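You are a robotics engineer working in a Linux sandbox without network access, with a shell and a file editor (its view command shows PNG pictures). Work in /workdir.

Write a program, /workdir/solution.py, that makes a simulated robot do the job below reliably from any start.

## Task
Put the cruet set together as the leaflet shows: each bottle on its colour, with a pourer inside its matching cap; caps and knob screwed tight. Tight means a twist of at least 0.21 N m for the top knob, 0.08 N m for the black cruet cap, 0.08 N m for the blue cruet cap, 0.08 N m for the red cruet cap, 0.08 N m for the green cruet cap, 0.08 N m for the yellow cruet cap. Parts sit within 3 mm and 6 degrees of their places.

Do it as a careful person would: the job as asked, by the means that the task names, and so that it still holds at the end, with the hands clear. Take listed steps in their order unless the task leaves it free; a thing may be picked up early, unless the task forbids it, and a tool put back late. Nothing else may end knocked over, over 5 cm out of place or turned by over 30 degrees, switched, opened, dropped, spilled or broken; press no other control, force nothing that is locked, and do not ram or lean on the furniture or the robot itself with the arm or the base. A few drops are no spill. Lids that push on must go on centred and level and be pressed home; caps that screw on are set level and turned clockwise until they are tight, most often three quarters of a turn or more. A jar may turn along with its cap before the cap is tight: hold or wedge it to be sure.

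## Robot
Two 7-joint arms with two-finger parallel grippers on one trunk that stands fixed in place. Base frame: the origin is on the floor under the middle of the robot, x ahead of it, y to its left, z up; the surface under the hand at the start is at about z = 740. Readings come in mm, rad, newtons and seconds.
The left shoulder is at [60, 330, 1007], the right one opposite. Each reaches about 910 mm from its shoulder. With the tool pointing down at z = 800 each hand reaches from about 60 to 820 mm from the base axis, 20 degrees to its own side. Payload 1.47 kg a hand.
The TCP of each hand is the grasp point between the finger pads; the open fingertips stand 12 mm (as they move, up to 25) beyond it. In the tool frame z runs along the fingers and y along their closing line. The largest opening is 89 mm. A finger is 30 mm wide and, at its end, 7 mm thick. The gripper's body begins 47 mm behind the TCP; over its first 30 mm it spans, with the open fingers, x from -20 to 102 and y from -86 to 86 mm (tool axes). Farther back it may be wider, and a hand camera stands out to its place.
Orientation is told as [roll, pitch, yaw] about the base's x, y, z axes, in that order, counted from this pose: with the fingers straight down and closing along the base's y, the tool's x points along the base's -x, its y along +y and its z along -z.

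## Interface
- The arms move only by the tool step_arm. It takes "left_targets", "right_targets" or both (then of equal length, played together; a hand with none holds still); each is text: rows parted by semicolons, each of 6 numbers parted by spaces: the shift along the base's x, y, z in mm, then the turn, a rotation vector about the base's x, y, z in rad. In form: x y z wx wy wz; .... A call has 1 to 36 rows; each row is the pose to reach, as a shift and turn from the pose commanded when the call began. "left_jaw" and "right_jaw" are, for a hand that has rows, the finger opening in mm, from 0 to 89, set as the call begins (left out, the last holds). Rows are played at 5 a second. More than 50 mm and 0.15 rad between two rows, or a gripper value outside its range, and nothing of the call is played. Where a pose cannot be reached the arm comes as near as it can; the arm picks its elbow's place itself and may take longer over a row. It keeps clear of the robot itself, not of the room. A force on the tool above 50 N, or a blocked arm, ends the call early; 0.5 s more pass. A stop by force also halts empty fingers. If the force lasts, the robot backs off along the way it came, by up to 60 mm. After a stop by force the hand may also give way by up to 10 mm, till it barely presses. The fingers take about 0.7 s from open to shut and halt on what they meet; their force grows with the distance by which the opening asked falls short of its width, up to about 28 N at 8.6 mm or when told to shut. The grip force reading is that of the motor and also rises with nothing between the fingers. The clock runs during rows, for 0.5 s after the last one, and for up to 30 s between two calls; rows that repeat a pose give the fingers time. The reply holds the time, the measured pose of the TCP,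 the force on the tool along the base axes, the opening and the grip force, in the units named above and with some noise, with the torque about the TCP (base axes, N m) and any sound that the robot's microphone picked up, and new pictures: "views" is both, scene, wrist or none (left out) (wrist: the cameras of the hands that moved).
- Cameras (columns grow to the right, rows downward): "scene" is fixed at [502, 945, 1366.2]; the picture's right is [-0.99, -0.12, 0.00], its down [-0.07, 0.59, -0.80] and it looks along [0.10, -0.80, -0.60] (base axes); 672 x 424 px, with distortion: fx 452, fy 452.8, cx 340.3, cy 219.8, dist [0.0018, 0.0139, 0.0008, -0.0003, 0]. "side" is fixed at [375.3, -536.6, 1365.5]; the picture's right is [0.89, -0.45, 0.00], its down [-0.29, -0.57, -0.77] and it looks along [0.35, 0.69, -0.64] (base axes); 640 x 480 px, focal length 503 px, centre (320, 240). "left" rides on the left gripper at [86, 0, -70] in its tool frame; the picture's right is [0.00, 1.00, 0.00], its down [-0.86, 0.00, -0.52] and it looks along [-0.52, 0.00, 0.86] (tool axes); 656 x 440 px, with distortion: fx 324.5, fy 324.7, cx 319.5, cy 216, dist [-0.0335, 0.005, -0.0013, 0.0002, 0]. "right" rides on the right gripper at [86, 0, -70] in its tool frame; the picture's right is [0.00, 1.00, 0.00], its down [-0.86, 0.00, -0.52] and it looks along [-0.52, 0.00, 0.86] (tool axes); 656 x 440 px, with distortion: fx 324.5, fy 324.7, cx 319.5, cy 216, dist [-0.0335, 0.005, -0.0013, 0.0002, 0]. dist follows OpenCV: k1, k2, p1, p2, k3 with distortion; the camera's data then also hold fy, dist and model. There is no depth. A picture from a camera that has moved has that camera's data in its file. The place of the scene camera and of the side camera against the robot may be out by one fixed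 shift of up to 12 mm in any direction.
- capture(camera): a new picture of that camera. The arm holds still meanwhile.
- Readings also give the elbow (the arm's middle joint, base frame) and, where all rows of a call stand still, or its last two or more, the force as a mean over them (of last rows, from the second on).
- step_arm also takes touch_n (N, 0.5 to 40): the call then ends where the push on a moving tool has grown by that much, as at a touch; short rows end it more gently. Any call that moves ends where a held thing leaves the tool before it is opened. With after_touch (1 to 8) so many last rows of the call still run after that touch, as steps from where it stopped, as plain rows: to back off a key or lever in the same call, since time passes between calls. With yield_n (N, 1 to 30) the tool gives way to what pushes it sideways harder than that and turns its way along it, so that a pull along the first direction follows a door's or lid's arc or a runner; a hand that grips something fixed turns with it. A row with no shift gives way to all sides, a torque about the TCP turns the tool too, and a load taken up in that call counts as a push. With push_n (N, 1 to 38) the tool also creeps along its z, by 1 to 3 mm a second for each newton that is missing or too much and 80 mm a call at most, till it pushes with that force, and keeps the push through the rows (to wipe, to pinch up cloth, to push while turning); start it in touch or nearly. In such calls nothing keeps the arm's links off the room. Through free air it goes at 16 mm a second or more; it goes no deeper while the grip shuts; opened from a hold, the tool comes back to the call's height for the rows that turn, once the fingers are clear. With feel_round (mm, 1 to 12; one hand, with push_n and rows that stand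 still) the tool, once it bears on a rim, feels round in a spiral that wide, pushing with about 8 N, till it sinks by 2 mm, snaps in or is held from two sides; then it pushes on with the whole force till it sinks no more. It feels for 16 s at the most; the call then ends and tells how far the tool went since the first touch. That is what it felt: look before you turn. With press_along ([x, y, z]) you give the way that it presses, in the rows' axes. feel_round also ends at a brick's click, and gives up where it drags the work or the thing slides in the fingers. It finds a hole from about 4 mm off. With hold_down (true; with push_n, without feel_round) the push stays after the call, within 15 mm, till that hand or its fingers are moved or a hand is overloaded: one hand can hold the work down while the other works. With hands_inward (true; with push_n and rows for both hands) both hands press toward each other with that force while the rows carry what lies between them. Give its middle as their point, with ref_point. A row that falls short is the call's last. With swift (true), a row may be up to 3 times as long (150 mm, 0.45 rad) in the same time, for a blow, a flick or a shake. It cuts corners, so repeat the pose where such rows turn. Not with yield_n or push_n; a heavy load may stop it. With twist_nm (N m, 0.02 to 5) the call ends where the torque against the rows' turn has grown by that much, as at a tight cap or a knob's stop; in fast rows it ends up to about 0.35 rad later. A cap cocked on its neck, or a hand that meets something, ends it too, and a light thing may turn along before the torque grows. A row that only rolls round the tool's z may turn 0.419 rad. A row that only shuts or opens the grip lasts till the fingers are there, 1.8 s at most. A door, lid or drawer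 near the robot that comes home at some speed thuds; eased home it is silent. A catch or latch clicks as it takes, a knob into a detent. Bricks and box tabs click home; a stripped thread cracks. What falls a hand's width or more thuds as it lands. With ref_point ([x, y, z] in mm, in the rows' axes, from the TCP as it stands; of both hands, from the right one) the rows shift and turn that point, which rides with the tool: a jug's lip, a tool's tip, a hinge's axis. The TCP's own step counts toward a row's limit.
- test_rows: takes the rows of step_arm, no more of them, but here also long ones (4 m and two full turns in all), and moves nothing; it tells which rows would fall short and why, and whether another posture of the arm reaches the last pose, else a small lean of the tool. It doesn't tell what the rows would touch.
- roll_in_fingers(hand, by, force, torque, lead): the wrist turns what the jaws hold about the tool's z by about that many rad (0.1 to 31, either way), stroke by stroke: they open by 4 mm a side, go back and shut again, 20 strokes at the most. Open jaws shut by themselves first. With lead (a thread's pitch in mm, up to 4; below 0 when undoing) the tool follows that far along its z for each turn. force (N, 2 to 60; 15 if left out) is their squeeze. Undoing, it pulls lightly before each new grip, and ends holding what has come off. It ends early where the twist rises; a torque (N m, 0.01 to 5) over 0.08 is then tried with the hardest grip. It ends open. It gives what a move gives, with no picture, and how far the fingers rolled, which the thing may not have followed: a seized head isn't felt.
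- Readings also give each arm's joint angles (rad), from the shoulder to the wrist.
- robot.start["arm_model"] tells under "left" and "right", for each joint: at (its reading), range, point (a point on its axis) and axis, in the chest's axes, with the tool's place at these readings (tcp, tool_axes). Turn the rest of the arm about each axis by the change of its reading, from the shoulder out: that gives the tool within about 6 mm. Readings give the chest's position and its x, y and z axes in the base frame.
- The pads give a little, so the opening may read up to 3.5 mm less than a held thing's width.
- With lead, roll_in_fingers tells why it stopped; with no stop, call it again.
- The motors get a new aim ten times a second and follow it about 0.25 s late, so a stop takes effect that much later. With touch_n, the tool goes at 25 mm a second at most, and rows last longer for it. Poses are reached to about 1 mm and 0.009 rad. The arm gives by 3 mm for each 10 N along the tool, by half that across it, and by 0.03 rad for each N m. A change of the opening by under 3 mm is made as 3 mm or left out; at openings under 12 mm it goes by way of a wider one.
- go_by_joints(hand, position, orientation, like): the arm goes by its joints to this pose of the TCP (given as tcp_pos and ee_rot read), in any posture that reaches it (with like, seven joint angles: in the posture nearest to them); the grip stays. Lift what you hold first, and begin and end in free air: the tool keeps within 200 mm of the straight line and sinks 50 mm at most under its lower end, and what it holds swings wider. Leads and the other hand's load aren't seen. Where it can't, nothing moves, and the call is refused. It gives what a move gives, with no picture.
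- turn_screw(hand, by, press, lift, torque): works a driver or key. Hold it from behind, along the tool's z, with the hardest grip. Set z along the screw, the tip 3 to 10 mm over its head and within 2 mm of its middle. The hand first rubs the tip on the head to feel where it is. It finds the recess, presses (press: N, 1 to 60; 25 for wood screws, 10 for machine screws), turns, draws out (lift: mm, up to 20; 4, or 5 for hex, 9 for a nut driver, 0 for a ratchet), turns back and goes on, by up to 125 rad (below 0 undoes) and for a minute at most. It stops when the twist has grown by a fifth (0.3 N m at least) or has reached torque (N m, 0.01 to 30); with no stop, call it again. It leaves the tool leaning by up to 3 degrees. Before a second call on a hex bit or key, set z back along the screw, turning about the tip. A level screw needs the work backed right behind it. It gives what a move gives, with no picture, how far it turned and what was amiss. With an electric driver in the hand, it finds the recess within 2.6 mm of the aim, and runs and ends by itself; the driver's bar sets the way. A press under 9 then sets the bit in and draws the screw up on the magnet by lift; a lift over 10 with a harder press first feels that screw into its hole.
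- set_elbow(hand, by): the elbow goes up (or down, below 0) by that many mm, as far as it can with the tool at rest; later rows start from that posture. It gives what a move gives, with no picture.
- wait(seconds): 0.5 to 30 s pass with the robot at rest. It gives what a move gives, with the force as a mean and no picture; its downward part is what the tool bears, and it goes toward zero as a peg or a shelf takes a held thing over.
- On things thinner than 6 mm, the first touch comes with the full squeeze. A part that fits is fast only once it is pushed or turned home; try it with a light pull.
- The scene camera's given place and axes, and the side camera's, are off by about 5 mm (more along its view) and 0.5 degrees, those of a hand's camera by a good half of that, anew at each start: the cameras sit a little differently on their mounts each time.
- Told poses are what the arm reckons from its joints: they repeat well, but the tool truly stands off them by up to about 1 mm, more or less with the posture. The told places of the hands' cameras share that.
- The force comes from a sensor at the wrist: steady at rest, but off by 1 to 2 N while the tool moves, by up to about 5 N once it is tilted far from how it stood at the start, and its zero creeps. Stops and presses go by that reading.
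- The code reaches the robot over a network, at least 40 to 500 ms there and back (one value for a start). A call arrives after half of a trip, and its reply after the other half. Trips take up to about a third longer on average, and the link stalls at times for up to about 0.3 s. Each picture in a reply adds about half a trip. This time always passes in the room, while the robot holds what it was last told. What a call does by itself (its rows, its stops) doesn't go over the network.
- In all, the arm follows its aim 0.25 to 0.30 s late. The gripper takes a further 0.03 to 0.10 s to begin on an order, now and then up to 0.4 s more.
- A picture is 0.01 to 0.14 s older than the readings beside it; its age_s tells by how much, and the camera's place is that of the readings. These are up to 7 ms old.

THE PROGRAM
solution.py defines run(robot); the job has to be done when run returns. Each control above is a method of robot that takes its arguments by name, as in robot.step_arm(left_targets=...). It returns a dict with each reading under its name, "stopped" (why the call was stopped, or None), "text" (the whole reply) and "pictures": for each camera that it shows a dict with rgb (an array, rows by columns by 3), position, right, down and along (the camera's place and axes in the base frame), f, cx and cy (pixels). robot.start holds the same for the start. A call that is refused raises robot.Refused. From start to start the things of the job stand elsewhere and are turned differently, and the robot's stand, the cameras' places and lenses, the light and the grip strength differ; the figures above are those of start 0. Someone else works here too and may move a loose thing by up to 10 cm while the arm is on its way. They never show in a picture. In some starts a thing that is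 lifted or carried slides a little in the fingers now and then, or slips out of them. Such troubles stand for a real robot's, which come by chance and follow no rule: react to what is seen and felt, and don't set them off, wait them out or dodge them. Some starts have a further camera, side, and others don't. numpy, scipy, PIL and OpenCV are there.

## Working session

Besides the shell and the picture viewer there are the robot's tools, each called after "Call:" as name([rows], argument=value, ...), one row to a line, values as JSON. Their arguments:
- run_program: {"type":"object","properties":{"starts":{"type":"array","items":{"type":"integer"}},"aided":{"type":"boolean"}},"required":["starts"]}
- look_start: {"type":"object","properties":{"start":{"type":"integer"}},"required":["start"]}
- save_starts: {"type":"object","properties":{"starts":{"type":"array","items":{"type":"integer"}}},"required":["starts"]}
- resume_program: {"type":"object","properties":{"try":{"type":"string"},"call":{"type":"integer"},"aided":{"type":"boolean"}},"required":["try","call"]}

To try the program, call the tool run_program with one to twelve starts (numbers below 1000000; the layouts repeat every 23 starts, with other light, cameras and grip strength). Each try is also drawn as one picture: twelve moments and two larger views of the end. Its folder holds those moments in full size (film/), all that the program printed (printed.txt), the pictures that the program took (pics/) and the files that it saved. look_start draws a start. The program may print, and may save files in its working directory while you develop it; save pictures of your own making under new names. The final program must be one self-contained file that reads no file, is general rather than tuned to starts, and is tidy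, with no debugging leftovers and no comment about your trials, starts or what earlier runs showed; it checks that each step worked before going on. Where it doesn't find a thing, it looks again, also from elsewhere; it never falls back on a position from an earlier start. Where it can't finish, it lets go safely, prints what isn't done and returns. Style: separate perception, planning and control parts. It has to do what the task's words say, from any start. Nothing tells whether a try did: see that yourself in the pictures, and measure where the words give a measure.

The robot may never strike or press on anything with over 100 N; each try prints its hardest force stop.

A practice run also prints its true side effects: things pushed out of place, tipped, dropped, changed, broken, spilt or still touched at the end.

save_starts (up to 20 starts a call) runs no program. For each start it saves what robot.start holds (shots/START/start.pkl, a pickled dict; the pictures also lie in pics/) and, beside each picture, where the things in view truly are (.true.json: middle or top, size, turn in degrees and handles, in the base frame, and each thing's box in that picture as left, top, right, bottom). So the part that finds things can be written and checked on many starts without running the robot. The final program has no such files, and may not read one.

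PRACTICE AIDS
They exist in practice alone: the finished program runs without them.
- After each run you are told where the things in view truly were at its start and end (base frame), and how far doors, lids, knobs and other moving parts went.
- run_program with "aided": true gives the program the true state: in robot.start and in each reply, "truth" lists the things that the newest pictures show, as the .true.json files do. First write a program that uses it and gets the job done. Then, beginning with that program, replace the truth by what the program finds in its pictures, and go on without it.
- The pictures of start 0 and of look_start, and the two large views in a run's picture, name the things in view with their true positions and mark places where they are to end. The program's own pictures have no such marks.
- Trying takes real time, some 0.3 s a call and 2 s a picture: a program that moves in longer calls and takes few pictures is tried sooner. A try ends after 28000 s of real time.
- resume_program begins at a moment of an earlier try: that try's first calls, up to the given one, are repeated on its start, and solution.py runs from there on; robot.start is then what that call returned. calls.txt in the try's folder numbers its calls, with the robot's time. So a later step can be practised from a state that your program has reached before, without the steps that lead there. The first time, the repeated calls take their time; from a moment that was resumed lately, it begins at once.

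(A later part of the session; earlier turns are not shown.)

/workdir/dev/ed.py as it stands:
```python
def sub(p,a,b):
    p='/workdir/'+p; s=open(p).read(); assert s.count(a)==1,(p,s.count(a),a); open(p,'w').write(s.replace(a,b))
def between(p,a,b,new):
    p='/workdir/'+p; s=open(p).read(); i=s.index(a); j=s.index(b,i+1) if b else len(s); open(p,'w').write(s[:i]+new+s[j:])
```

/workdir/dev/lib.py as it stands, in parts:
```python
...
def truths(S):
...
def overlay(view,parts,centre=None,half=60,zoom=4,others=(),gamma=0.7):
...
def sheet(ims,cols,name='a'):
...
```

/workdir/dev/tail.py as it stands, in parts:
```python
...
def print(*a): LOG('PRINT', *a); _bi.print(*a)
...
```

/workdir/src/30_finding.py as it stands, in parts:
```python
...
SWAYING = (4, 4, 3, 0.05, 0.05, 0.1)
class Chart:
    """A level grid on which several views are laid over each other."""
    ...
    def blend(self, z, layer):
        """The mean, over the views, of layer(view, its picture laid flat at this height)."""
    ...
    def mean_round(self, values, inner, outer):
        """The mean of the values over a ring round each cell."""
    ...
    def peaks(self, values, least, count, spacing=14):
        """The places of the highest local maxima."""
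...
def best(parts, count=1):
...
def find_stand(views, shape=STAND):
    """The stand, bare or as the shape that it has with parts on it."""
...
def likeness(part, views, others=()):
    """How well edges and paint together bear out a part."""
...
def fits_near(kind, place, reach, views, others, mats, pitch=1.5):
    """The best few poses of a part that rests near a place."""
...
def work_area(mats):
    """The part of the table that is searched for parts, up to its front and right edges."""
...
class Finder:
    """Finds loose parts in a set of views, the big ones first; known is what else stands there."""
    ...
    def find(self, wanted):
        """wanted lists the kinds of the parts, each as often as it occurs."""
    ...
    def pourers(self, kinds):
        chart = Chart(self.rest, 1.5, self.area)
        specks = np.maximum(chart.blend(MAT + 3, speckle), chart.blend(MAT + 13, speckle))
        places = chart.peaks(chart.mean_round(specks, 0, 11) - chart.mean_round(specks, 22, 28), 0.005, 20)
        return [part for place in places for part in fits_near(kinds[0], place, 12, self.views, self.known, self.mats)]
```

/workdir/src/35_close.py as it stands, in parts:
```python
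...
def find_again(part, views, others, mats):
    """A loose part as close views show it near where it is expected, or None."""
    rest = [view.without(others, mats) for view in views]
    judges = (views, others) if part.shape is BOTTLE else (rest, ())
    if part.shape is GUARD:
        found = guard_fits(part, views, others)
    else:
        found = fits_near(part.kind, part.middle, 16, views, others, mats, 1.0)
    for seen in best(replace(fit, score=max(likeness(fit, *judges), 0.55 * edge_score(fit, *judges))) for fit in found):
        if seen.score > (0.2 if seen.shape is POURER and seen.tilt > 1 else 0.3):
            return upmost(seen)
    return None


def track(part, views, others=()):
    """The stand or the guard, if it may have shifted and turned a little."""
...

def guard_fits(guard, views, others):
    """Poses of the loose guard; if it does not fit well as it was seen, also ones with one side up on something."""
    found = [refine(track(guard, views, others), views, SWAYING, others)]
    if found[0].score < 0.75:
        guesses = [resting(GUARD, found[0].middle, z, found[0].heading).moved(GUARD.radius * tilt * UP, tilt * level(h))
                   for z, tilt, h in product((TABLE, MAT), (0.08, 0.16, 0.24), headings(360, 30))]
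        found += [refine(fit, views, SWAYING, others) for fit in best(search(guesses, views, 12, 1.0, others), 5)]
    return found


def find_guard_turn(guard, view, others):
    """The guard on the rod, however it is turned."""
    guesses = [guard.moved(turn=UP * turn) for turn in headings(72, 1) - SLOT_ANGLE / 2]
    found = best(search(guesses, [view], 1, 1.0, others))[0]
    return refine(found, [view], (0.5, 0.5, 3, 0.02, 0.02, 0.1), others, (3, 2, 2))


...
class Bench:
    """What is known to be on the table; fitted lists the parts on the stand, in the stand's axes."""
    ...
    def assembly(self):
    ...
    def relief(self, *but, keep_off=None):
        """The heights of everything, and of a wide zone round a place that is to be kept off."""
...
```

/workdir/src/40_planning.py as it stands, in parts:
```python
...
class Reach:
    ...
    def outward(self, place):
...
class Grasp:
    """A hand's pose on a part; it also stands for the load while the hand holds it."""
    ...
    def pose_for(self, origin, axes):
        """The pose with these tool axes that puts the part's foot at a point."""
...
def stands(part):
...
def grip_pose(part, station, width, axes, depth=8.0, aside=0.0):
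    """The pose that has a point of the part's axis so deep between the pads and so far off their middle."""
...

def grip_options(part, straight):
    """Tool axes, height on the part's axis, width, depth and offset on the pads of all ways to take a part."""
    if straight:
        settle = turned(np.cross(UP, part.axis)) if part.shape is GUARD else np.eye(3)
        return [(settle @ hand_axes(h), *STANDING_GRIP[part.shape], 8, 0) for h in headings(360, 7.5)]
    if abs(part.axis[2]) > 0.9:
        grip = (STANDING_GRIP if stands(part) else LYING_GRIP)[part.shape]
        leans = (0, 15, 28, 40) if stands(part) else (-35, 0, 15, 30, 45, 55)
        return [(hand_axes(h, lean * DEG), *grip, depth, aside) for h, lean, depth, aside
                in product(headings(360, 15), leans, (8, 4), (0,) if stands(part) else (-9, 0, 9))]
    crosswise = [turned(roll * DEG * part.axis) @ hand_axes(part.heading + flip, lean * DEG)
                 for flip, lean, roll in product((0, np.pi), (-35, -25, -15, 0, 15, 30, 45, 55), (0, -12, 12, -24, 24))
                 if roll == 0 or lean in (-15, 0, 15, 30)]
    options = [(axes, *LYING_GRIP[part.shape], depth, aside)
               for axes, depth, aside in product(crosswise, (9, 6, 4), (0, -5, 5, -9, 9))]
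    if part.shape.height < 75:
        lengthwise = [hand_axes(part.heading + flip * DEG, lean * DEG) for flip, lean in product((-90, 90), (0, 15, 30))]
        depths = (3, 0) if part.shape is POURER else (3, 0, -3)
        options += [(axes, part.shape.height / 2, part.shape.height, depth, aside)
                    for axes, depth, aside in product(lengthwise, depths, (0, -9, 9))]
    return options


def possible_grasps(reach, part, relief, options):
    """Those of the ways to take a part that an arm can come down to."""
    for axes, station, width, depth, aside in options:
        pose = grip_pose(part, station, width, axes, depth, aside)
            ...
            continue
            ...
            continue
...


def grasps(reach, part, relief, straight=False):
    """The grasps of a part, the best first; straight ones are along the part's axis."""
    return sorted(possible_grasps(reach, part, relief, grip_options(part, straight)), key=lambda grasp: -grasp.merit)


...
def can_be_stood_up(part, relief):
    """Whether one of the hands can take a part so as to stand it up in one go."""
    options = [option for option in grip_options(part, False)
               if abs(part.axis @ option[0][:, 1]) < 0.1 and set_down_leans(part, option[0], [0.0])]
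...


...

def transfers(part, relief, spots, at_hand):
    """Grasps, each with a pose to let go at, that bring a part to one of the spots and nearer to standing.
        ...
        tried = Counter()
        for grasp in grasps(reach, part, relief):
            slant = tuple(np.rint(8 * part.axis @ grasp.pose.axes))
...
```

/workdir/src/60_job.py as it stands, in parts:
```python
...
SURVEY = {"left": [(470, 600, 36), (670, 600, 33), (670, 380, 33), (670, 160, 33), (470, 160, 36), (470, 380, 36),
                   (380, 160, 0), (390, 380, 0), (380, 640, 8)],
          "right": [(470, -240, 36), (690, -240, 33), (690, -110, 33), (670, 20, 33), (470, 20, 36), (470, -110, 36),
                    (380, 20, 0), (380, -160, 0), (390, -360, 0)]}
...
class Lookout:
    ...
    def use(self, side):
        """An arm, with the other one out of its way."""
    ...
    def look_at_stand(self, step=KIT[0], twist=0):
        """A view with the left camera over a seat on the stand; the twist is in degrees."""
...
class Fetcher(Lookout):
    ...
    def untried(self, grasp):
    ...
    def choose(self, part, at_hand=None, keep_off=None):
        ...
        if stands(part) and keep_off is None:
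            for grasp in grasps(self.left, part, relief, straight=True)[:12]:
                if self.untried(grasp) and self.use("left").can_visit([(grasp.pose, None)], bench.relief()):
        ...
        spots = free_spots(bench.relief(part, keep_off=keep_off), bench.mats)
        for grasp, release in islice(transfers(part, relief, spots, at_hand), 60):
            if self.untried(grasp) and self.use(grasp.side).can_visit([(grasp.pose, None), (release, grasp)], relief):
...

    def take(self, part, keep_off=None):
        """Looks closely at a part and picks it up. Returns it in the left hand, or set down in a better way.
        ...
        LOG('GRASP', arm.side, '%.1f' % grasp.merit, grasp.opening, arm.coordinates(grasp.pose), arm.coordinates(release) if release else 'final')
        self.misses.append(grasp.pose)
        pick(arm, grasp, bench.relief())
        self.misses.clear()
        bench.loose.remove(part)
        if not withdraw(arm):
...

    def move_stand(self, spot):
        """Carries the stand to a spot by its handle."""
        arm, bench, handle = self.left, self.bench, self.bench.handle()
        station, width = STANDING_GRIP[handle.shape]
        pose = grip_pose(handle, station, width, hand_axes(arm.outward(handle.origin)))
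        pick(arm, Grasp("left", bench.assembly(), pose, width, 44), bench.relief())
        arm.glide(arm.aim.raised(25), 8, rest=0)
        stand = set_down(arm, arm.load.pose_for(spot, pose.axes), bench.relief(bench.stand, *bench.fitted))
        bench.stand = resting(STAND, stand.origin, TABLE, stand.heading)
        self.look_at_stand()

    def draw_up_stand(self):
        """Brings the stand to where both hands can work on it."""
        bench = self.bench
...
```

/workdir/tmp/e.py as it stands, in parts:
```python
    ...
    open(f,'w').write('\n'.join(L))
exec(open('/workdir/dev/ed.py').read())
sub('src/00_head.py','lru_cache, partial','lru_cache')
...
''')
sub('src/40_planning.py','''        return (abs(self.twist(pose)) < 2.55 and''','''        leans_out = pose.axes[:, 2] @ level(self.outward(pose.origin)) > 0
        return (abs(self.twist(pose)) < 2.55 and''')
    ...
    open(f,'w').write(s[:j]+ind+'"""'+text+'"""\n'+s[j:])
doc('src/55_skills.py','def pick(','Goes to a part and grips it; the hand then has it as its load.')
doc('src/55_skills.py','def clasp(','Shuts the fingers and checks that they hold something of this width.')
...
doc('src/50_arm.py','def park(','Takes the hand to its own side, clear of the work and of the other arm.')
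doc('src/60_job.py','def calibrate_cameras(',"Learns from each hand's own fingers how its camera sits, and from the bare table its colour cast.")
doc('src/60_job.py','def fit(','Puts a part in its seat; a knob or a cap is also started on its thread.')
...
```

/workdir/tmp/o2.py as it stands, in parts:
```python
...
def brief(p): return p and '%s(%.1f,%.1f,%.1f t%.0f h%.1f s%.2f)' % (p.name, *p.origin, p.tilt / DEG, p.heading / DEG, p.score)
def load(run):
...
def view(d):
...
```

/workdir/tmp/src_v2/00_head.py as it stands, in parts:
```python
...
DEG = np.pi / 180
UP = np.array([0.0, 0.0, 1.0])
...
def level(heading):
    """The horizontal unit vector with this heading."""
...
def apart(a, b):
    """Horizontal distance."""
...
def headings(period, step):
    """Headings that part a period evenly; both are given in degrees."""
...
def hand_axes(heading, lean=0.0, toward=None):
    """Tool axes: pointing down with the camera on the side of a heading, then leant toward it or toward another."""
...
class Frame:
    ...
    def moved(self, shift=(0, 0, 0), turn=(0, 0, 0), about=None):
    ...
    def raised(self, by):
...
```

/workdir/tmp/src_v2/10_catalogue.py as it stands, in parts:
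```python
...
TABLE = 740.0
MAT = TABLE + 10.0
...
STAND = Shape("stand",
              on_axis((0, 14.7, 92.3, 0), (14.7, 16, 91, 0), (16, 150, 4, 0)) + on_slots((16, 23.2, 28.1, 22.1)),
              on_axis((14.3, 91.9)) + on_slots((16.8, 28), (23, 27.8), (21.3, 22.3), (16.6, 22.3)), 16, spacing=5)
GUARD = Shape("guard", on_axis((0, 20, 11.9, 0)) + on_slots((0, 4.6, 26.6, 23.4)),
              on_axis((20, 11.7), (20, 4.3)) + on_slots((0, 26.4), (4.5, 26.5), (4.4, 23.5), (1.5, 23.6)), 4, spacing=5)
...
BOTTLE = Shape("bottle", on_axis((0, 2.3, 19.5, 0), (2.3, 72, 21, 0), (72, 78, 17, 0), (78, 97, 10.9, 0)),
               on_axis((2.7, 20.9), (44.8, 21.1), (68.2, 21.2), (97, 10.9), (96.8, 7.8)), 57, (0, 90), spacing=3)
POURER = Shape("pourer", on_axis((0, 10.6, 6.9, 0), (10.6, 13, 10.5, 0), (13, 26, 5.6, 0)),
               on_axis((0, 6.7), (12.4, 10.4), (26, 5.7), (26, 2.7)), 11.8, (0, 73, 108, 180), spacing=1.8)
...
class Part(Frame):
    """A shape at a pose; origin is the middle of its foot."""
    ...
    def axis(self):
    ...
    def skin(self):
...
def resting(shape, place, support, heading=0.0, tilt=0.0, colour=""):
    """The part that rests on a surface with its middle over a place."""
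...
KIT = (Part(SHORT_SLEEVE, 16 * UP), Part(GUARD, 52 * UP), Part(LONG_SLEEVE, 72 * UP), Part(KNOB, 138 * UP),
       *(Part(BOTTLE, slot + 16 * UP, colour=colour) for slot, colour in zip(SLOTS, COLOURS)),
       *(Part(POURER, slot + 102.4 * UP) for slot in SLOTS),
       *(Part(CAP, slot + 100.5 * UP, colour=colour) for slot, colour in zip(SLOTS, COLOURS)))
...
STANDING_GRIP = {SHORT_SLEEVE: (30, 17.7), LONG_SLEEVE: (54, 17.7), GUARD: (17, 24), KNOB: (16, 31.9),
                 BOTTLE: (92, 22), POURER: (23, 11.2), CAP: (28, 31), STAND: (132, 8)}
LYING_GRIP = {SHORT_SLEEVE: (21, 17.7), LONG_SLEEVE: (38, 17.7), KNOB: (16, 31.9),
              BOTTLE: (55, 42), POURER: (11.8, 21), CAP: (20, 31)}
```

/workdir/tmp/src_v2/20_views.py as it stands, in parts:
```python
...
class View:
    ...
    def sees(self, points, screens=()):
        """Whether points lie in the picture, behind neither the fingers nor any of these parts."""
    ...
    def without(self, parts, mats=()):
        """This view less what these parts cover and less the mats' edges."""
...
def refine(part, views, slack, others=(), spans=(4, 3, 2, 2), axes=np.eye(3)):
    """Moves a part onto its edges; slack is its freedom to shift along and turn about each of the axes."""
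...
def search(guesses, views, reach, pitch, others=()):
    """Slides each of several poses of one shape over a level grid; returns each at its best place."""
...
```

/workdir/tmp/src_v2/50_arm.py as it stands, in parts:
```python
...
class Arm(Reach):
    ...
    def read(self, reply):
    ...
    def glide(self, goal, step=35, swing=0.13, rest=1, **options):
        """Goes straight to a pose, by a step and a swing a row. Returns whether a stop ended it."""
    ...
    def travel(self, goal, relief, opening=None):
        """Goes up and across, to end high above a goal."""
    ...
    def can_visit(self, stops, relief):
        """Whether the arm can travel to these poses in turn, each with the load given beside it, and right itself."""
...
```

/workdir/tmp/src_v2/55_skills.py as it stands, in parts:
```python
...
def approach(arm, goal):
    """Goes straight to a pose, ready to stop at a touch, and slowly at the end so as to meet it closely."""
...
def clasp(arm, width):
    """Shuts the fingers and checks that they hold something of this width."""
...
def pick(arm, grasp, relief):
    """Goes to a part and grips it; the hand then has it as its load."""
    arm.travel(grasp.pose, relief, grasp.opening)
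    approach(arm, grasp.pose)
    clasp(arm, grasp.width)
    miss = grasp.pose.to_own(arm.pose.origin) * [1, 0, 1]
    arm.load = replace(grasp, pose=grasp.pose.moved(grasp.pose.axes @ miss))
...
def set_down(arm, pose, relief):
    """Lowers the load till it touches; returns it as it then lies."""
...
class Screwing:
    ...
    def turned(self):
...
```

```bash
cd /workdir && python3 - <<'E'
exec(open('dev/ed.py').read())
sub('src/35_close.py','found = guard_fits(part, views, others)','found = leaning_fits(part, views, others)')
between('src/35_close.py','def guard_fits(','def find_guard_turn(','''def leaning_fits(part, views, others):
    """Poses of the guard or the stand; unless it fits well as it was seen, also ones with a side up on something."""
    seen = refine(track(part, views, others), views, SWAYING, others)
    if seen.score > 0.75:
        return [seen]
    flat = [resting(part.shape, seen.middle, z, seen.heading) for z in (TABLE, MAT)]
    guesses = [guess.moved(part.shape.radius * tilt * UP, tilt * level(heading), guess.origin)
               for guess, tilt, heading in product(flat, (0.08, 0.16, 0.24), headings(360, 30))]
    return [seen, *(refine(fit, views, SWAYING, others) for fit in best(search(guesses, views, 14, 1.0, others), 5))]


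''')
# pinches
between('src/40_planning.py','def grip_options(','def possible_grasps(','''def straight_grips(part):
    """Ways to take a standing part along its axis: tool axes, height on the part, width, depth and offset on the pads."""
    settle = turned(np.cross(UP, part.axis)) if part.shape is GUARD else np.eye(3)
    return [(settle @ hand_axes(h), *STANDING_GRIP[part.shape], 8, 0) for h in headings(360, 7.5)]


def firm_grips(part):
    """All ways to take a part so that it stays as it lies."""
    if abs(part.axis[2]) > 0.9 or stands(part):
        grip = (STANDING_GRIP if stands(part) else LYING_GRIP)[part.shape]
        leans = (0, 15, 28, 40) if stands(part) else (-35, 0, 15, 30, 45, 55)
        return [(hand_axes(h, lean * DEG), *grip, depth, aside) for h, lean, depth, aside
                in product(headings(360, 15), leans, (8, 4), (0,) if stands(part) else (-9, 0, 9))]
    crosswise = [turned(roll * DEG * part.axis) @ hand_axes(part.heading + flip, lean * DEG)
                 for flip, lean, roll in product((0, np.pi), (-35, -25, -15, 0, 15, 30, 45, 55), (0, -12, 12, -24, 24))
                 if roll == 0 or lean in (-15, 0, 15, 30)]
    options = [(axes, *LYING_GRIP[part.shape], depth, aside)
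               for axes, depth, aside in product(crosswise, (9, 6, 4), (0, -5, 5, -9, 9))]
    if part.shape not in (BOTTLE, POURER):
        options += [(hand_axes(part.heading + flip, lean * DEG), part.shape.height / 2, part.shape.height, depth, 0)
                    for flip, lean, depth in product((-np.pi / 2, np.pi / 2), (0, 15, 30), (3, 0, -3))]
    return options


def pinches(part):
    """Ways to get a lying part out of a tight place: across its middle from any side, though it may then turn."""
    ways = [hand_axes(h, lean * DEG) for h, lean in product(headings(360, 15), (0, 20))]
    widths = [2 * abs((part.skin() - part.middle) @ axes[:, 1]).max() for axes in ways]
    return [(axes, part.shape.middle, width, depth, aside) for (axes, width), depth, aside
            in product(zip(ways, widths), (7, 4), (0, -6, 6, -10, 10)) if width < 70 and not stands(part)]


''')
sub('src/40_planning.py','''def grasps(reach, part, relief, straight=False):
    """The grasps of a part, the best first; straight ones are along the part's axis."""
    return sorted(possible_grasps(reach, part, relief, grip_options(part, straight)), key=lambda grasp: -grasp.merit)
''','''def grasps(reach, part, relief, options):
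    """The possible grasps of a part, the best first."""
    return sorted(possible_grasps(reach, part, relief, options), key=lambda grasp: -grasp.merit)
''')
sub('src/40_planning.py','for option in grip_options(part, False)','for option in firm_grips(part)')
sub('src/40_planning.py','def transfers(part, relief, spots, at_hand):','def transfers(part, options, relief, spots, at_hand):')
sub('src/40_planning.py','for grasp in grasps(reach, part, relief):','for grasp in grasps(reach, part, relief, options):')
sub('src/60_job.py','grasps(self.left, part, relief, straight=True)','grasps(self.left, part, relief, straight_grips(part))')
between('src/60_job.py','        for grasp, release in islice(transfers(','    def take(self','''        for grips in (firm_grips, pinches):
            for grasp, release in islice(transfers(part, grips(part), relief, spots, at_hand), 60):
                stops = [(grasp.pose, None), (release, grasp)]
                if self.untried(grasp) and self.use(grasp.side).can_visit(stops, relief):
                    return grasp, release
        return None, None

    def seize(self, grasp):
        """Carries out a grasp, which counts as a miss unless it works."""
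        self.misses.append(grasp.pose)
        pick(self.arms[grasp.side], grasp, self.bench.relief())
        self.misses.clear()

''')
sub('src/60_job.py','''        self.misses.append(grasp.pose)
        pick(arm, grasp, bench.relief())
        self.misses.clear()
''','''        self.seize(grasp)
''')
between('src/60_job.py','    def move_stand(self','        bench.stand = resting(STAND','''    def move_stand(self, spot):
        """Carries the stand to a spot by its handle; after a miss it first looks whether the stand leans."""
        arm, bench = self.left, self.bench
        if self.misses:
            views = [self.look_at_stand(twist=twist) for twist in (60, -60)]
            bench.stand = replace(best(leaning_fits(bench.assembly(), views, bench.loose))[0], shape=STAND)
        handle = bench.handle()
        (station, width), upright = STANDING_GRIP[handle.shape], hand_axes(arm.outward(handle.origin))
        pose = grip_pose(handle, station, width, turned(np.cross(UP, handle.axis)) @ upright)
        self.seize(Grasp("left", bench.assembly(), pose, width, 44))
        arm.glide(arm.aim.raised(25), 8, rest=0)
        stand = set_down(arm, arm.load.pose_for(spot, upright), bench.relief(bench.stand, *bench.fitted))
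''')
sub('src/55_skills.py','''    """Goes to a part and grips it; the hand then has it as its load."""
    arm.travel(grasp.pose, relief, grasp.opening)
    approach(arm, grasp.pose)
    clasp(arm, grasp.width)
''','''    """Goes to a part and grips it as the hand's load. A lying one that turns in the grip is kept, to be put aside."""
    arm.travel(grasp.pose, relief, grasp.opening)
    approach(arm, grasp.pose)
    try:
        clasp(arm, grasp.width)
    except Setback:
        if arm.opening > 5 and not stands(grasp.part):
            arm.load = replace(grasp, width=arm.opening)
        raise
''')
E
grep -n "grip_options\|def heading\|def tilt" -A2 src/*.py | head -20
grep -v "^\[[0-9 ]*\]   \." runs/047_start2301/log.txt | cut -c1-150 | sed -n 2,12p; ls runs/047_start2301/*.pkl runs/047_start2308/*.pkl runs/047_start2315/*.pkl | sed 's|runs/047_start||' | tr '\n' ' '
cat > tmp/o3.py <<'E'
__name__='x'
exec(open('/workdir/tmp/o2.py').read())
D=load('047_start2301')
V=[d for d in D if 60<d['call']<115 and apart(d['position'],(497,275))<200 and d['hand']=='left']
print([(d['call'],np.round(d['position'])) for d in V])
print([t for t in V[-1]['truth'] if 'stand' in t['name']][0])
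V=[view(d) for d in V]
st=find_stand([view(d) for d in D if 55<d['call']<105]); print(brief(st))
for vs in (V[-2:],V[-3:-1],V[:2]):
    print([brief(x) for x in best(leaning_fits(st,vs,[]),3)])
E
python3 tmp/o3.py
```

```text
src/00_head.py:58:def heading_of(vector):
src/00_head.py-59-    return np.arctan2(vector[1], vector[0])
src/00_head.py-60-
--
src/00_head.py:66:def tilted(heading, tilt):
src/00_head.py-67-    """Axes whose z is tilted from the vertical toward a heading, with y level."""
src/00_head.py-68-    return turned(UP * heading) @ turned([0.0, tilt, 0.0])
--
src/00_head.py:85:def headings(period, step):
src/00_head.py-86-    """Headings that part a period evenly; both are given in degrees."""
src/00_head.py-87-    return np.arange(0, period, step) * DEG
--
src/10_catalogue.py:183:    def tilt(self):
src/10_catalogue.py-184-        return np.arccos(np.clip(self.axes[2, 2], -1, 1))
src/10_catalogue.py-185-
--
src/10_catalogue.py:187:    def heading(self):
src/10_catalogue.py-188-        """That of its axis if it lies, else that of its own x."""
src/10_catalogue.py-189-        return heading_of(self.axis if abs(self.axis[2]) < 0.9 else self.axes[:, 0])
[91 159] SURVEY stand(609.0,264.1,740.0 t0 h-106.2 s0.90) 19 18 guard(654.9,495.3,750.5 t0 h36.0 s0.89) yellow bottle(640.8,79.2,750.3 t0 h0.0 s0.86) 
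[93 190] STAND stand(609.2,264.9,740.0 t0 h-106.1 s0.90) stand(609.2,264.9,740.0 t0 h-106.1 s0.90)
[93 190] SPOT [400. 290. 740.]
[98 202] FAULT drop stand(522.6,275.3,796.7 t0 h-106.1 s0.90)
[100 204] PRINT Setback on trying to make ready for the short sleeve: dropped
[141 265] SURVEY stand(495.5,261.0,740.0 t0 h-125.5 s0.35) 19 17 guard(654.8,495.2,750.4 t0 h36.1 s0.89) yellow bottle(640.9,79.7,750.3 t0 h0.0 s0.84)
[143 298] STAND stand(489.1,261.0,740.0 t0 h-127.9 s0.65) stand(488.7,261.0,740.0 t0 h-128.0 s0.64)
[143 298] SPOT [420. 230. 740.]
[145 302] PRINT Setback on trying to make ready for the short sleeve: the left hand met something
[185 360] SURVEY stand(494.4,260.6,740.0 t0 h-126.4 s0.37) 19 17 guard(654.9,495.3,750.7 t0 h36.1 s0.90) yellow bottle(640.8,79.6,750.3 t0 h0.0 s0.85)
[187 391] STAND stand(489.4,260.7,740.0 t0 h-126.9 s0.66) stand(489.1,260.7,740.0 t0 h-127.1 s0.66)
2301/state141.pkl 2301/state185.pkl 2301/state229.pkl 2301/state273.pkl 2301/state317.pkl 2301/state91.pkl 2301/views.pkl 2308/state136.pkl 2308/state204.pkl 2308/state317.pkl 2308/state319.pkl 2308/state377.pkl 2308/state458.pkl 2308/state51.pkl 2308/state523.pkl 2308/state582.pkl 2308/state641.pkl 2308/state72.pkl 2308/views.pkl 2315/state101.pkl 2315/state1127.pkl 2315/state1200.pkl 2315/state122.pkl 2315/state1276.pkl 2315/state1363.pkl 2315/state1450.pkl 2315/state1510.pkl 2315/state1568.pkl 2315/state1642.pkl 2315/state1712.pkl 2315/state1771.pkl 2315/state180.pkl 2315/state213.pkl 2315/state238.pkl 2315/state240.pkl 2315/state298.pkl 2315/state359.pkl 2315/state397.pkl 2315/state464.pkl 2315/state466.pkl 2315/state494.pkl 2315/state51.pkl 2315/state540.pkl 2315/state569.pkl 2315/state599.pkl 2315/state630.pkl 2315/state690.pkl 2315/state735.pkl 2315/state782.pkl 2315/state859.pkl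 2315/state922.pkl 2315/state997.pkl 2315/views.pkl [(78, array([ 641.,  319., 1055.])), (82, array([ 440.,   99., 1055.])), (84, array([ 439.,  319., 1056.])), (89, array([ 360.,  319., 1054.])), (93, array([ 660.,  256., 1016.]))]
{'name': 'cruet stand', 'centre': [609.0, 264.0, 815.0], 'size': [184.0, 184.0, 150.0], 'yaw': -88.0, 'tilt': 0, 'foot_top_z': [740.0, 890.0]}
stand(609.0,264.4,740.0 t0 h-106.2 s0.89)
['stand(609.2,264.9,740.0 t0 h-106.1 s0.89)']
['stand(608.8,263.8,740.0 t0 h-106.2 s0.88)']
['stand(609.1,264.1,739.0 t0 h-106.2 s0.91)']
```

```bash
cd /workdir && sed -i 's/60<d\[.call.\]<115/105<d["call"]<145/; s/55<d\[.call.\]<105/101<d["call"]<142/' tmp/o3.py && python3 tmp/o3.py; grep SURVEY runs/047_start2301/log.txt | head -2 | sed -E 's/\([^)]* s0/(0/g'; for f in runs/03[2-7]*/log.txt runs/04*/log.txt; do grep -m1 SURVEY $f | sed -E 's/.*SURVEY stand\([^)]*\) ([0-9]+ [0-9]+).*/\1/' | sed "s|^|$(echo $f | cut -d/ -f2) |"; done | awk '$2!=$3'
```

```text
[(130, array([ 685.,  219., 1055.])), (132, array([ 486.,  219., 1055.])), (134, array([ 486.,  439., 1055.])), (137, array([ 395.,  218., 1055.])), (139, array([ 406.,  439., 1055.])), (143, array([ 546.,  251., 1016.]))]
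{'name': 'cruet stand', 'centre': [497.0, 275.0, 835.0], 'size': [184.0, 184.0, 150.0], 'yaw': -108.0, 'tilt': 15, 'foot_top_z': [735.0, 936.0]}
stand(495.5,261.7,740.0 t0 h-125.2 s0.34)
['stand(494.8,256.1,763.1 t15 h-126.3 s0.93)', 'stand(494.6,256.0,762.9 t15 h-126.3 s0.92)', 'stand(495.4,257.2,765.3 t13 h-125.9 s0.86)']
['stand(495.0,256.2,763.9 t15 h-126.2 s0.92)', 'stand(495.0,256.3,764.1 t15 h-126.2 s0.92)', 'stand(494.7,256.1,763.2 t15 h-126.3 s0.92)']
['stand(494.7,255.5,762.9 t15 h-126.5 s0.91)', 'stand(494.7,255.5,762.9 t15 h-126.5 s0.91)', 'stand(494.7,255.5,762.8 t15 h-126.4 s0.90)']
[51 74] SURVEY stand(0.90) 19 18 guard(0.90) yellow bottle(0.85) green bottle(0.83) black bottle(0.83) red bottle(0.81) yellow cap(0.92) green cap(0.88) blue cap(0.83) red cap(0.79) long sleeve(0.77) knob(0.76) blue bottle(0.76) black cap(0.71) short sleeve(0.69) pourer(0.55) pourer(0.52) pourer(0.50) pourer(0.42)
[91 159] SURVEY stand(0.90) 19 18 guard(0.89) yellow bottle(0.86) green bottle(0.82) black bottle(0.81) red bottle(0.80) yellow cap(0.91) green cap(0.86) blue cap(0.81) red cap(0.80) knob(0.80) black cap(0.76) blue bottle(0.75) long sleeve(0.68) short sleeve(0.58) pourer(0.54) pourer(0.52) pourer(0.51) pourer(0.46)
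035_start116 19 18
042_start66540 19 18
047_start2301 19 18
```

```bash
cd /workdir && cat > tmp/o4.py <<'E'
__name__='x'
exec(open('/workdir/tmp/o2.py').read())
import io
_IDS = {**{'s' + v.name: v for v in list(globals().values()) if isinstance(v, (Shape, Slab))}, **{'k%d' % i: p for i, p in enumerate(KIT)}}
class _U(pickle.Unpickler):
    def persistent_load(s, k): return _IDS[k]
    def find_class(s,m,n): return globals()[n] if n in('Part','Pose') else super().find_class(m,n)
def _unpack(v): return [_unpack(x) for x in v] if isinstance(v, list) else Part(**v[1]) if isinstance(v, tuple) and v[0] == 'PART' else v
def state(run,n):
    _,_,b,_,_=_U(open(f'/workdir/runs/{run}/state{n}.pkl','rb')).load()
    B=Bench(); vars(B).update({k:_unpack(v) for k,v in b.items()}); return B
def probe(run,n,ranges,true):
    D=load(run); B=state(run,n); ims=[]
    for a,b in ranges:
        V=[view(d) for d in D if a<d['call']<=b][-18:]
        known=[B.assembly(),B.leaflet,*[p for p in B.loose if p.shape is not POURER]]
        rest=[v.without(known,B.mats) for v in V]
        chart=Chart(rest,1.5,work_area(B.mats))
        specks=np.maximum(chart.blend(MAT+3,speckle),chart.blend(MAT+13,speckle))
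        val=chart.mean_round(specks,0,11)-chart.mean_round(specks,22,28)
        P=chart.peaks(val,0.0,80)
        v=lambda p: val[tuple(np.rint((p-chart.grid[0,0])/1.5).astype(int))]
        print('peak',[(i,p,round(float(v(p)),4)) for i,p in enumerate(P) if apart(p,true)<20],'20th',v(P[19]))
        F=fits_near((POURER,''),np.array(true),12,V,known,B.mats)
        print([brief(replace(f,score=likeness(f,rest))) for f in F])
        ims+=[overlay(w,[],(*true,750),30,3) for w in V if w.sees(np.array([[*true,750.]]))[0]][:8]
    return ims
if len(sys.argv)>1:
  sheet(probe('047_start2301',91,[(10,51),(51,91)],(429,36))+probe('047_start2315',997,[(956,997),(1160,1200)],(456,24)),8)
E
python3 tmp/o4.py 1
```

```text
peak [(20, array([430.79,  22.28]), 0.045)] 20th 0.046653584
['pourer(417.0,23.5,753.8 t107 h1.3 s0.24)', 'pourer(442.1,36.7,753.9 t108 h-174.8 s0.28)', 'pourer(417.8,23.5,746.8 t73 h1.6 s0.19)', 'pourer(441.1,28.2,747.3 t74 h-168.5 s0.19)']
peak [(25, array([427.79,  29.78]), 0.0424)] 20th 0.049645863
['pourer(440.9,36.4,754.1 t108 h170.2 s0.28)', 'pourer(440.6,37.6,754.2 t108 h-175.0 s0.34)', 'pourer(416.7,37.9,746.3 t73 h0.6 s0.25)', 'pourer(417.3,41.9,746.9 t73 h-13.4 s0.20)']
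peak [] 20th 0.027783541
['pourer(444.9,16.1,747.1 t73 h21.3 s0.18)', 'pourer(467.9,23.2,754.3 t108 h-167.3 s0.17)', 'pourer(441.0,19.3,756.7 t73 h17.7 s0.09)', 'pourer(443.3,19.4,747.1 t73 h-13.9 s0.11)']
peak [] 20th 0.03606917
['pourer(444.2,17.1,747.2 t73 h20.6 s0.16)', 'pourer(440.4,19.2,757.5 t74 h16.4 s0.15)', 'pourer(465.0,10.3,753.8 t108 h171.4 s0.15)', 'pourer(467.5,24.6,754.0 t108 h-167.4 s0.19)']
```

View /workdir/tmp/a.png

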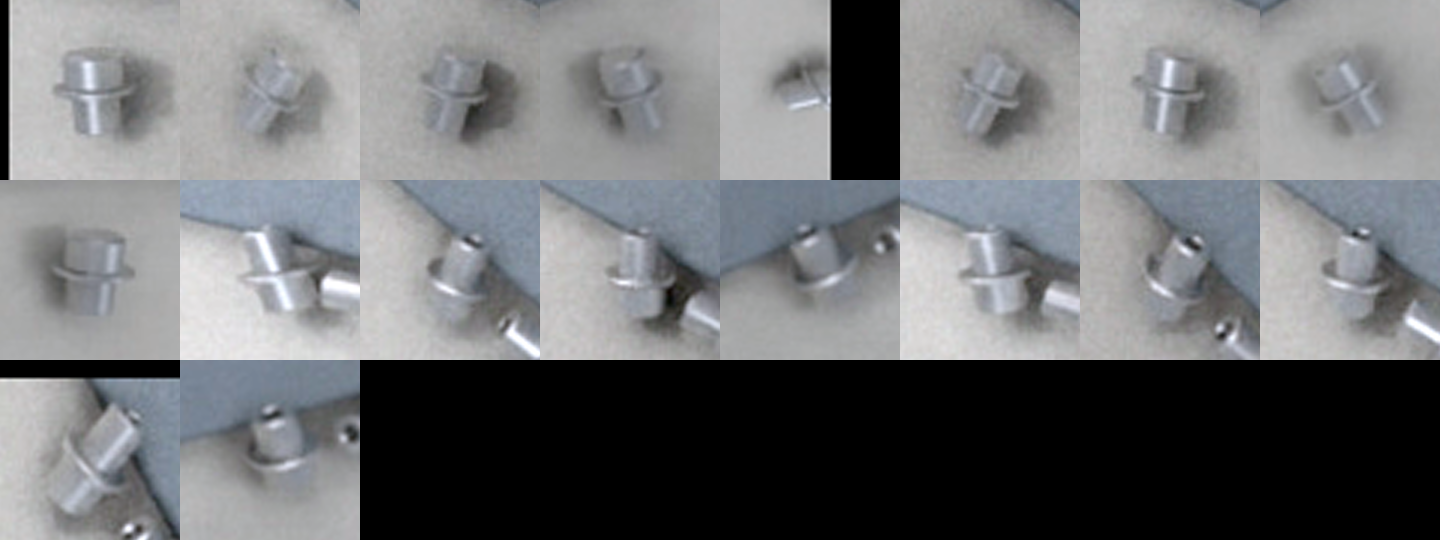

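```bash
cd /workdir && nproc && cat > tmp/o5.py <<'E'
import sys; run=sys.argv.pop()
exec(open('/workdir/tmp/o4.py').read())
import re,os
cv2.setNumThreads(1)
D=load(run); res=[]
calls=[int(m[1]) for l in open(f'/workdir/runs/{run}/log.txt') if (m:=re.match(r'\[(\d+) \d+\] SURVEY',l))]
for n in calls:
    if not os.path.exists(f'/workdir/runs/{run}/state{n}.pkl'): continue
    B=state(run,n); S=[d for d in D if d['call']<=n][-18:]
    T=[t['centre'] for t in truths(S) if t['name']=='pourer' and t['centre'][2]<800]
    if not T: continue
    V=[view(d) for d in S]
    known=[B.assembly(),B.leaflet,*[p for p in B.loose if p.shape is not POURER]]
    rest=[v.without(known,B.mats) for v in V]
    chart=Chart(rest,1.5,work_area(B.mats))
    specks=np.maximum(chart.blend(MAT+3,speckle),chart.blend(MAT+13,speckle))
    res.append((run,n,work_area(B.mats),specks,T))
pickle.dump(res,open(f'/workdir/tmp/sp_{run}.pkl','wb'))
E
time (ls -d runs/047* | cut -d/ -f2 | OMP_NUM_THREADS=1 xargs -P 4 -n1 python3 tmp/o5.py)
cat > tmp/o6.py <<'E'
exec(open('/workdir/dev/lib.py').read())
R=[r for f in sorted(glob.glob('/workdir/tmp/sp_*.pkl')) for r in pickle.load(open(f,'rb'))]
def m0(c,s): return c.mean_round(s,0,11)-c.mean_round(s,22,28)
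def m1(c,s):
    d=c.mean_round(s,0,11)
    return d-np.maximum(ndimage.grey_opening(d,(1,55)),ndimage.grey_opening(d,(55,1)))
for name,m in (('old',m0),('lines removed',m1)):
    ranks=[]
    for run,n,area,s,T in R:
        c=Chart([],1.5,area); P=c.peaks(m(c,s),0.0,100)
        for t in T:
            k=[i for i,p in enumerate(P) if apart(p,t)<13]
            ranks.append((k[0] if k else 100,run[-4:],n,t,round(min(apart(p,t) for p in P[:20]))))
    r=np.array([x[0] for x in ranks]); print(name,len(r),[(k,int((r>=k).sum())) for k in (5,10,15,20,30,60,100)]); print('  ',[x for x in ranks if x[0]>=15][:16])
run,n,area,s,T=R[0]; c=Chart([],1.5,area); ims=[]
for m in (m0,m1):
    v=m(c,s); im=cv2.cvtColor(np.clip(v*3000,0,255).astype(np.uint8),cv2.COLOR_GRAY2BGR)
    for p in c.peaks(v,0,20): cv2.circle(im,tuple(int(x) for x in ((p-c.grid[0,0])/1.5)[::-1]),9,(0,0,255),1)
    for p in T: cv2.circle(im,tuple(int(x) for x in ((p[:2]-c.grid[0,0])/1.5)[::-1]),13,(0,255,0),1)
    ims.append(im)
sheet(ims,2)
E
python3 tmp/o6.py
```

```text
2
old 0 [(5, 0), (10, 0), (15, 0), (20, 0), (30, 0), (60, 0), (100, 0)]
   []
lines removed 0 [(5, 0), (10, 0), (15, 0), (20, 0), (30, 0), (60, 0), (100, 0)]
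   []Traceback (most recent call last):
  File "/workdir/tmp/o5.py", line 5, in <module>
    D=load(run); res=[]
  File "<string>", line 5, in load
FileNotFoundError: [Errno 2] No such file or directory: '/workdir/runs/<function run at 0x7f8f7456d760>/views.pkl'
Traceback (most recent call last):
  File "/workdir/tmp/o5.py", line 5, in <module>
    D=load(run); res=[]
  File "<string>", line 5, in load
FileNotFoundError: [Errno 2] No such file or directory: '/workdir/runs/<function run at 0x7ff85dcf1760>/views.pkl'
Traceback (most recent call last):
  File "/workdir/tmp/o5.py", line 5, in <module>
    D=load(run); res=[]
  File "<string>", line 5, in load
FileNotFoundError: [Errno 2] No such file or directory: '/workdir/runs/<function run at 0x7fdbe8419760>/views.pkl'
Traceback (most recent call last):
  File "/workdir/tmp/o5.py", line 5, in <module>
    D=load(run); res=[]
  File "<string>", line 5, in load
FileNotFoundError: [Errno 2] No such file or directory: '/workdir/runs/<function run at 0x7f95d9471760>/views.pkl'
Traceback (most recent call last):
  File "/workdir/tmp/o5.py", line 5, in <module>
    D=load(run); res=[]
  File "<string>", line 5, in load
FileNotFoundError: [Errno 2] No such file or directory: '/workdir/runs/<function run at 0x7f197cc15760>/views.pkl'
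Traceback (most recent call last):
  File "/workdir/tmp/o5.py", line 5, in <module>
    D=load(run); res=[]
  File "<string>", line 5, in load
FileNotFoundError: [Errno 2] No such file or directory: '/workdir/runs/<function run at 0x7f4d64dc9760>/views.pkl'
Traceback (most recent call last):
  File "/workdir/tmp/o5.py", line 5, in <module>
    D=load(run); res=[]
  File "<string>", line 5, in load
FileNotFoundError: [Errno 2] No such file or directory: '/workdir/runs/<function run at 0x7ffafbf2d760>/views.pkl'
Traceback (most recent call last):
  File "/workdir/tmp/o5.py", line 5, in <module>
    D=load(run); res=[]
  File "<string>", line 5, in load
FileNotFoundError: [Errno 2] No such file or directory: '/workdir/runs/<function run at 0x7fdf18e19760>/views.pkl'

real	0m1.227s
user	0m2.217s
sys	0m0.196s
Traceback (most recent call last):
  File "/workdir/tmp/o6.py", line 15, in <module>
    run,n,area,s,T=R[0]; c=Chart([],1.5,area); ims=[]
                   ~^^^
IndexError: list index out of range
```

View /workdir/tmp/a.png

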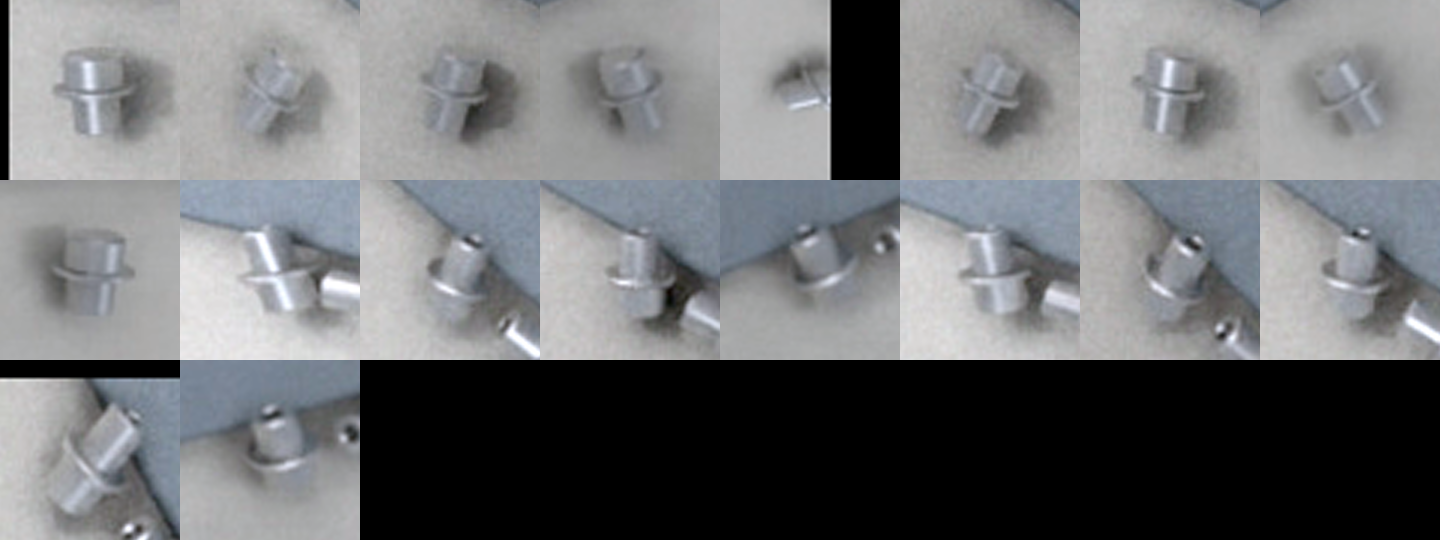

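```bash
cd /workdir && sed -i 's/^import sys; run=sys.argv.pop()/import sys; RUN=sys.argv.pop()/; s/^import re,os/import re,os; run=RUN/' tmp/o5.py && time (ls -d runs/047* | cut -d/ -f2 | OMP_NUM_THREADS=1 xargs -P 2 -n1 python3 tmp/o5.py) && python3 tmp/o6.py
```

```text
old 269 [(5, 59), (10, 22), (15, 18), (20, 18), (30, 12), (60, 12), (100, 12)]
   [(25, '2301', 91, [429.0, 36.0, 750.0], 131), (20, '2301', 141, [429.0, 36.0, 750.0], 128), (25, '2301', 185, [429.0, 36.0, 750.0], 128), (27, '2301', 229, [429.0, 36.0, 750.0], 128), (21, '2301', 273, [429.0, 36.0, 750.0], 128), (100, '2301', 317, [429.0, 36.0, 750.0], 128), (100, '2306', 868, [390.0, 21.0, 767.0], 44), (100, '2306', 1011, [390.0, 21.0, 767.0], 33), (100, '2306', 1154, [390.0, 21.0, 767.0], 36), (23, '2306', 1282, [390.0, 21.0, 767.0], 44), (100, '2306', 1359, [390.0, 21.0, 767.0], 33), (100, '2306', 1431, [390.0, 21.0, 767.0], 36), (100, '2306', 1503, [390.0, 21.0, 767.0], 42), (100, '2306', 1561, [390.0, 21.0, 767.0], 21), (100, '2315', 997, [455.0, -13.0, 750.0], 16), (100, '2315', 997, [456.0, 20.0, 752.0], 17)]
lines removed 269 [(5, 72), (10, 27), (15, 17), (20, 15), (30, 14), (60, 14), (100, 14)]
   [(20, '2301', 91, [429.0, 36.0, 750.0], 132), (15, '2301', 185, [429.0, 36.0, 750.0], 12), (19, '2301', 229, [429.0, 36.0, 750.0], 6), (100, '2301', 317, [429.0, 36.0, 750.0], 14), (100, '2306', 868, [390.0, 21.0, 767.0], 17), (100, '2306', 1011, [390.0, 21.0, 767.0], 39), (100, '2306', 1154, [390.0, 21.0, 767.0], 38), (100, '2306', 1282, [390.0, 21.0, 767.0], 18), (100, '2306', 1359, [390.0, 21.0, 767.0], 39), (100, '2306', 1431, [390.0, 21.0, 767.0], 38), (100, '2306', 1503, [390.0, 21.0, 767.0], 19), (100, '2306', 1561, [390.0, 21.0, 767.0], 39), (100, '2315', 997, [456.0, 20.0, 752.0], 21), (100,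 '2315', 1127, [456.0, 20.0, 752.0], 30), (100, '2315', 1200, [456.0, 21.0, 752.0], 30), (100, '2315', 1276, [456.0, 24.0, 752.0], 39)]
real	1m8.502s
user	2m9.506s
sys	0m6.499s
```

View /workdir/tmp/a.png

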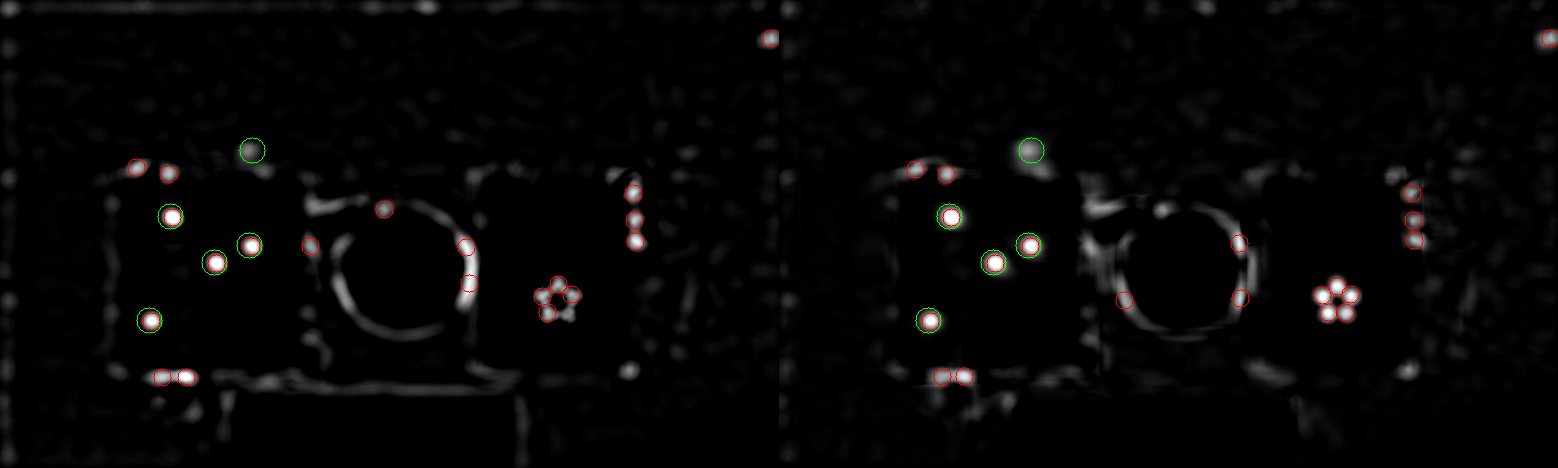

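```bash
cd /workdir && python3 - <<'E'
exec(open('dev/ed.py').read())
sub('src/30_finding.py','22, 28), 0.005, 20)','22, 28), 0.005, 32)')
sub('src/30_finding.py','fits_near(kinds[0], place, 12,','fits_near(kinds[0], place, 17,')
E
cat > tmp/o7.py <<'E'
import sys; RUN=sys.argv.pop()
exec(open('/workdir/tmp/o4.py').read())
import re,os
cv2.setNumThreads(1)
D=load(RUN)
calls=[int(m[1]) for l in open(f'/workdir/runs/{RUN}/log.txt') if (m:=re.match(r'\[(\d+) \d+\] SURVEY',l))]
calls=[n for n in calls if os.path.exists(f'/workdir/runs/{RUN}/state{n}.pkl')]
for n in [calls[0],calls[len(calls)//2]]+([997,1200] if '2315' in RUN else []):
    B=state(RUN,n); S=[d for d in D if d['call']<=n][-18:]
    T=[t['centre'] for t in truths(S) if t['name']=='pourer' and t['centre'][2]<800]
    if not T: continue
    V=[view(d) for d in S]; t0=time.time()
    known=[B.assembly(),B.leaflet,*[p for p in B.loose if p.shape is not POURER]]
    F=Finder(V,known,B.mats,work_area(B.mats)).find([(POURER,'')]*(len(T)+1))
    print(RUN[-4:],n,len(T),' '.join('%.2f/%.0f'%(f.score,min(apart(f.middle,t) for t in T)) for f in F),'%.0fs'%(time.time()-t0),flush=True)
E
time (ls -d runs/047* | cut -d/ -f2 | OMP_NUM_THREADS=1 xargs -P 2 -n1 python3 tmp/o7.py)
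```

```text
2301 91 5 0.54/1 0.52/1 0.50/1 0.45/1 0.33/1 0.18/346 15s
2304 51 5 0.56/1 0.52/1 0.46/1 0.45/1 0.44/1 0.18/244 15s
2301 229 5 0.54/1 0.54/1 0.49/1 0.47/1 0.33/1 0.19/340 13s
2304 1030 1 0.32/2 0.23/716 14s
2306 51 5 0.51/1 0.46/1 0.45/2 0.41/1 0.40/1 0.35/328 13s
2308 51 5 0.57/2 0.52/2 0.47/2 0.47/2 0.45/2 0.32/316 13s
2306 1154 2 0.32/528 0.30/1 0.29/470 12s
2310 51 5 0.54/1 0.50/1 0.43/1 0.37/1 0.25/0 13s
2310 634 5 0.55/0 0.49/0 0.42/0 0.42/0 0.28/0 0.19/342 13s
2312 51 5 0.51/1 0.47/1 0.37/1 0.37/1 0.34/0 0.18/462 15s
2312 885 4 0.48/0 0.44/0 0.37/328 0.30/2 0.24/2 14s
2315 51 5 0.53/1 0.50/1 0.49/1 0.40/2 0.32/2 0.16/319 14s
2315 1200 2 0.28/0 14s
2319 51 5 0.51/2 0.50/2 0.47/2 0.46/2 0.39/2 15s
2315 997 2 0.30/1 0.19/476 0.17/391 12s
2319 643 5 0.53/2 0.46/2 0.45/2 0.44/2 0.39/2 0.31/370 14s
2315 1200 2 0.28/0 14s
real	2m5.340s
user	3m52.198s
sys	0m5.588s
```

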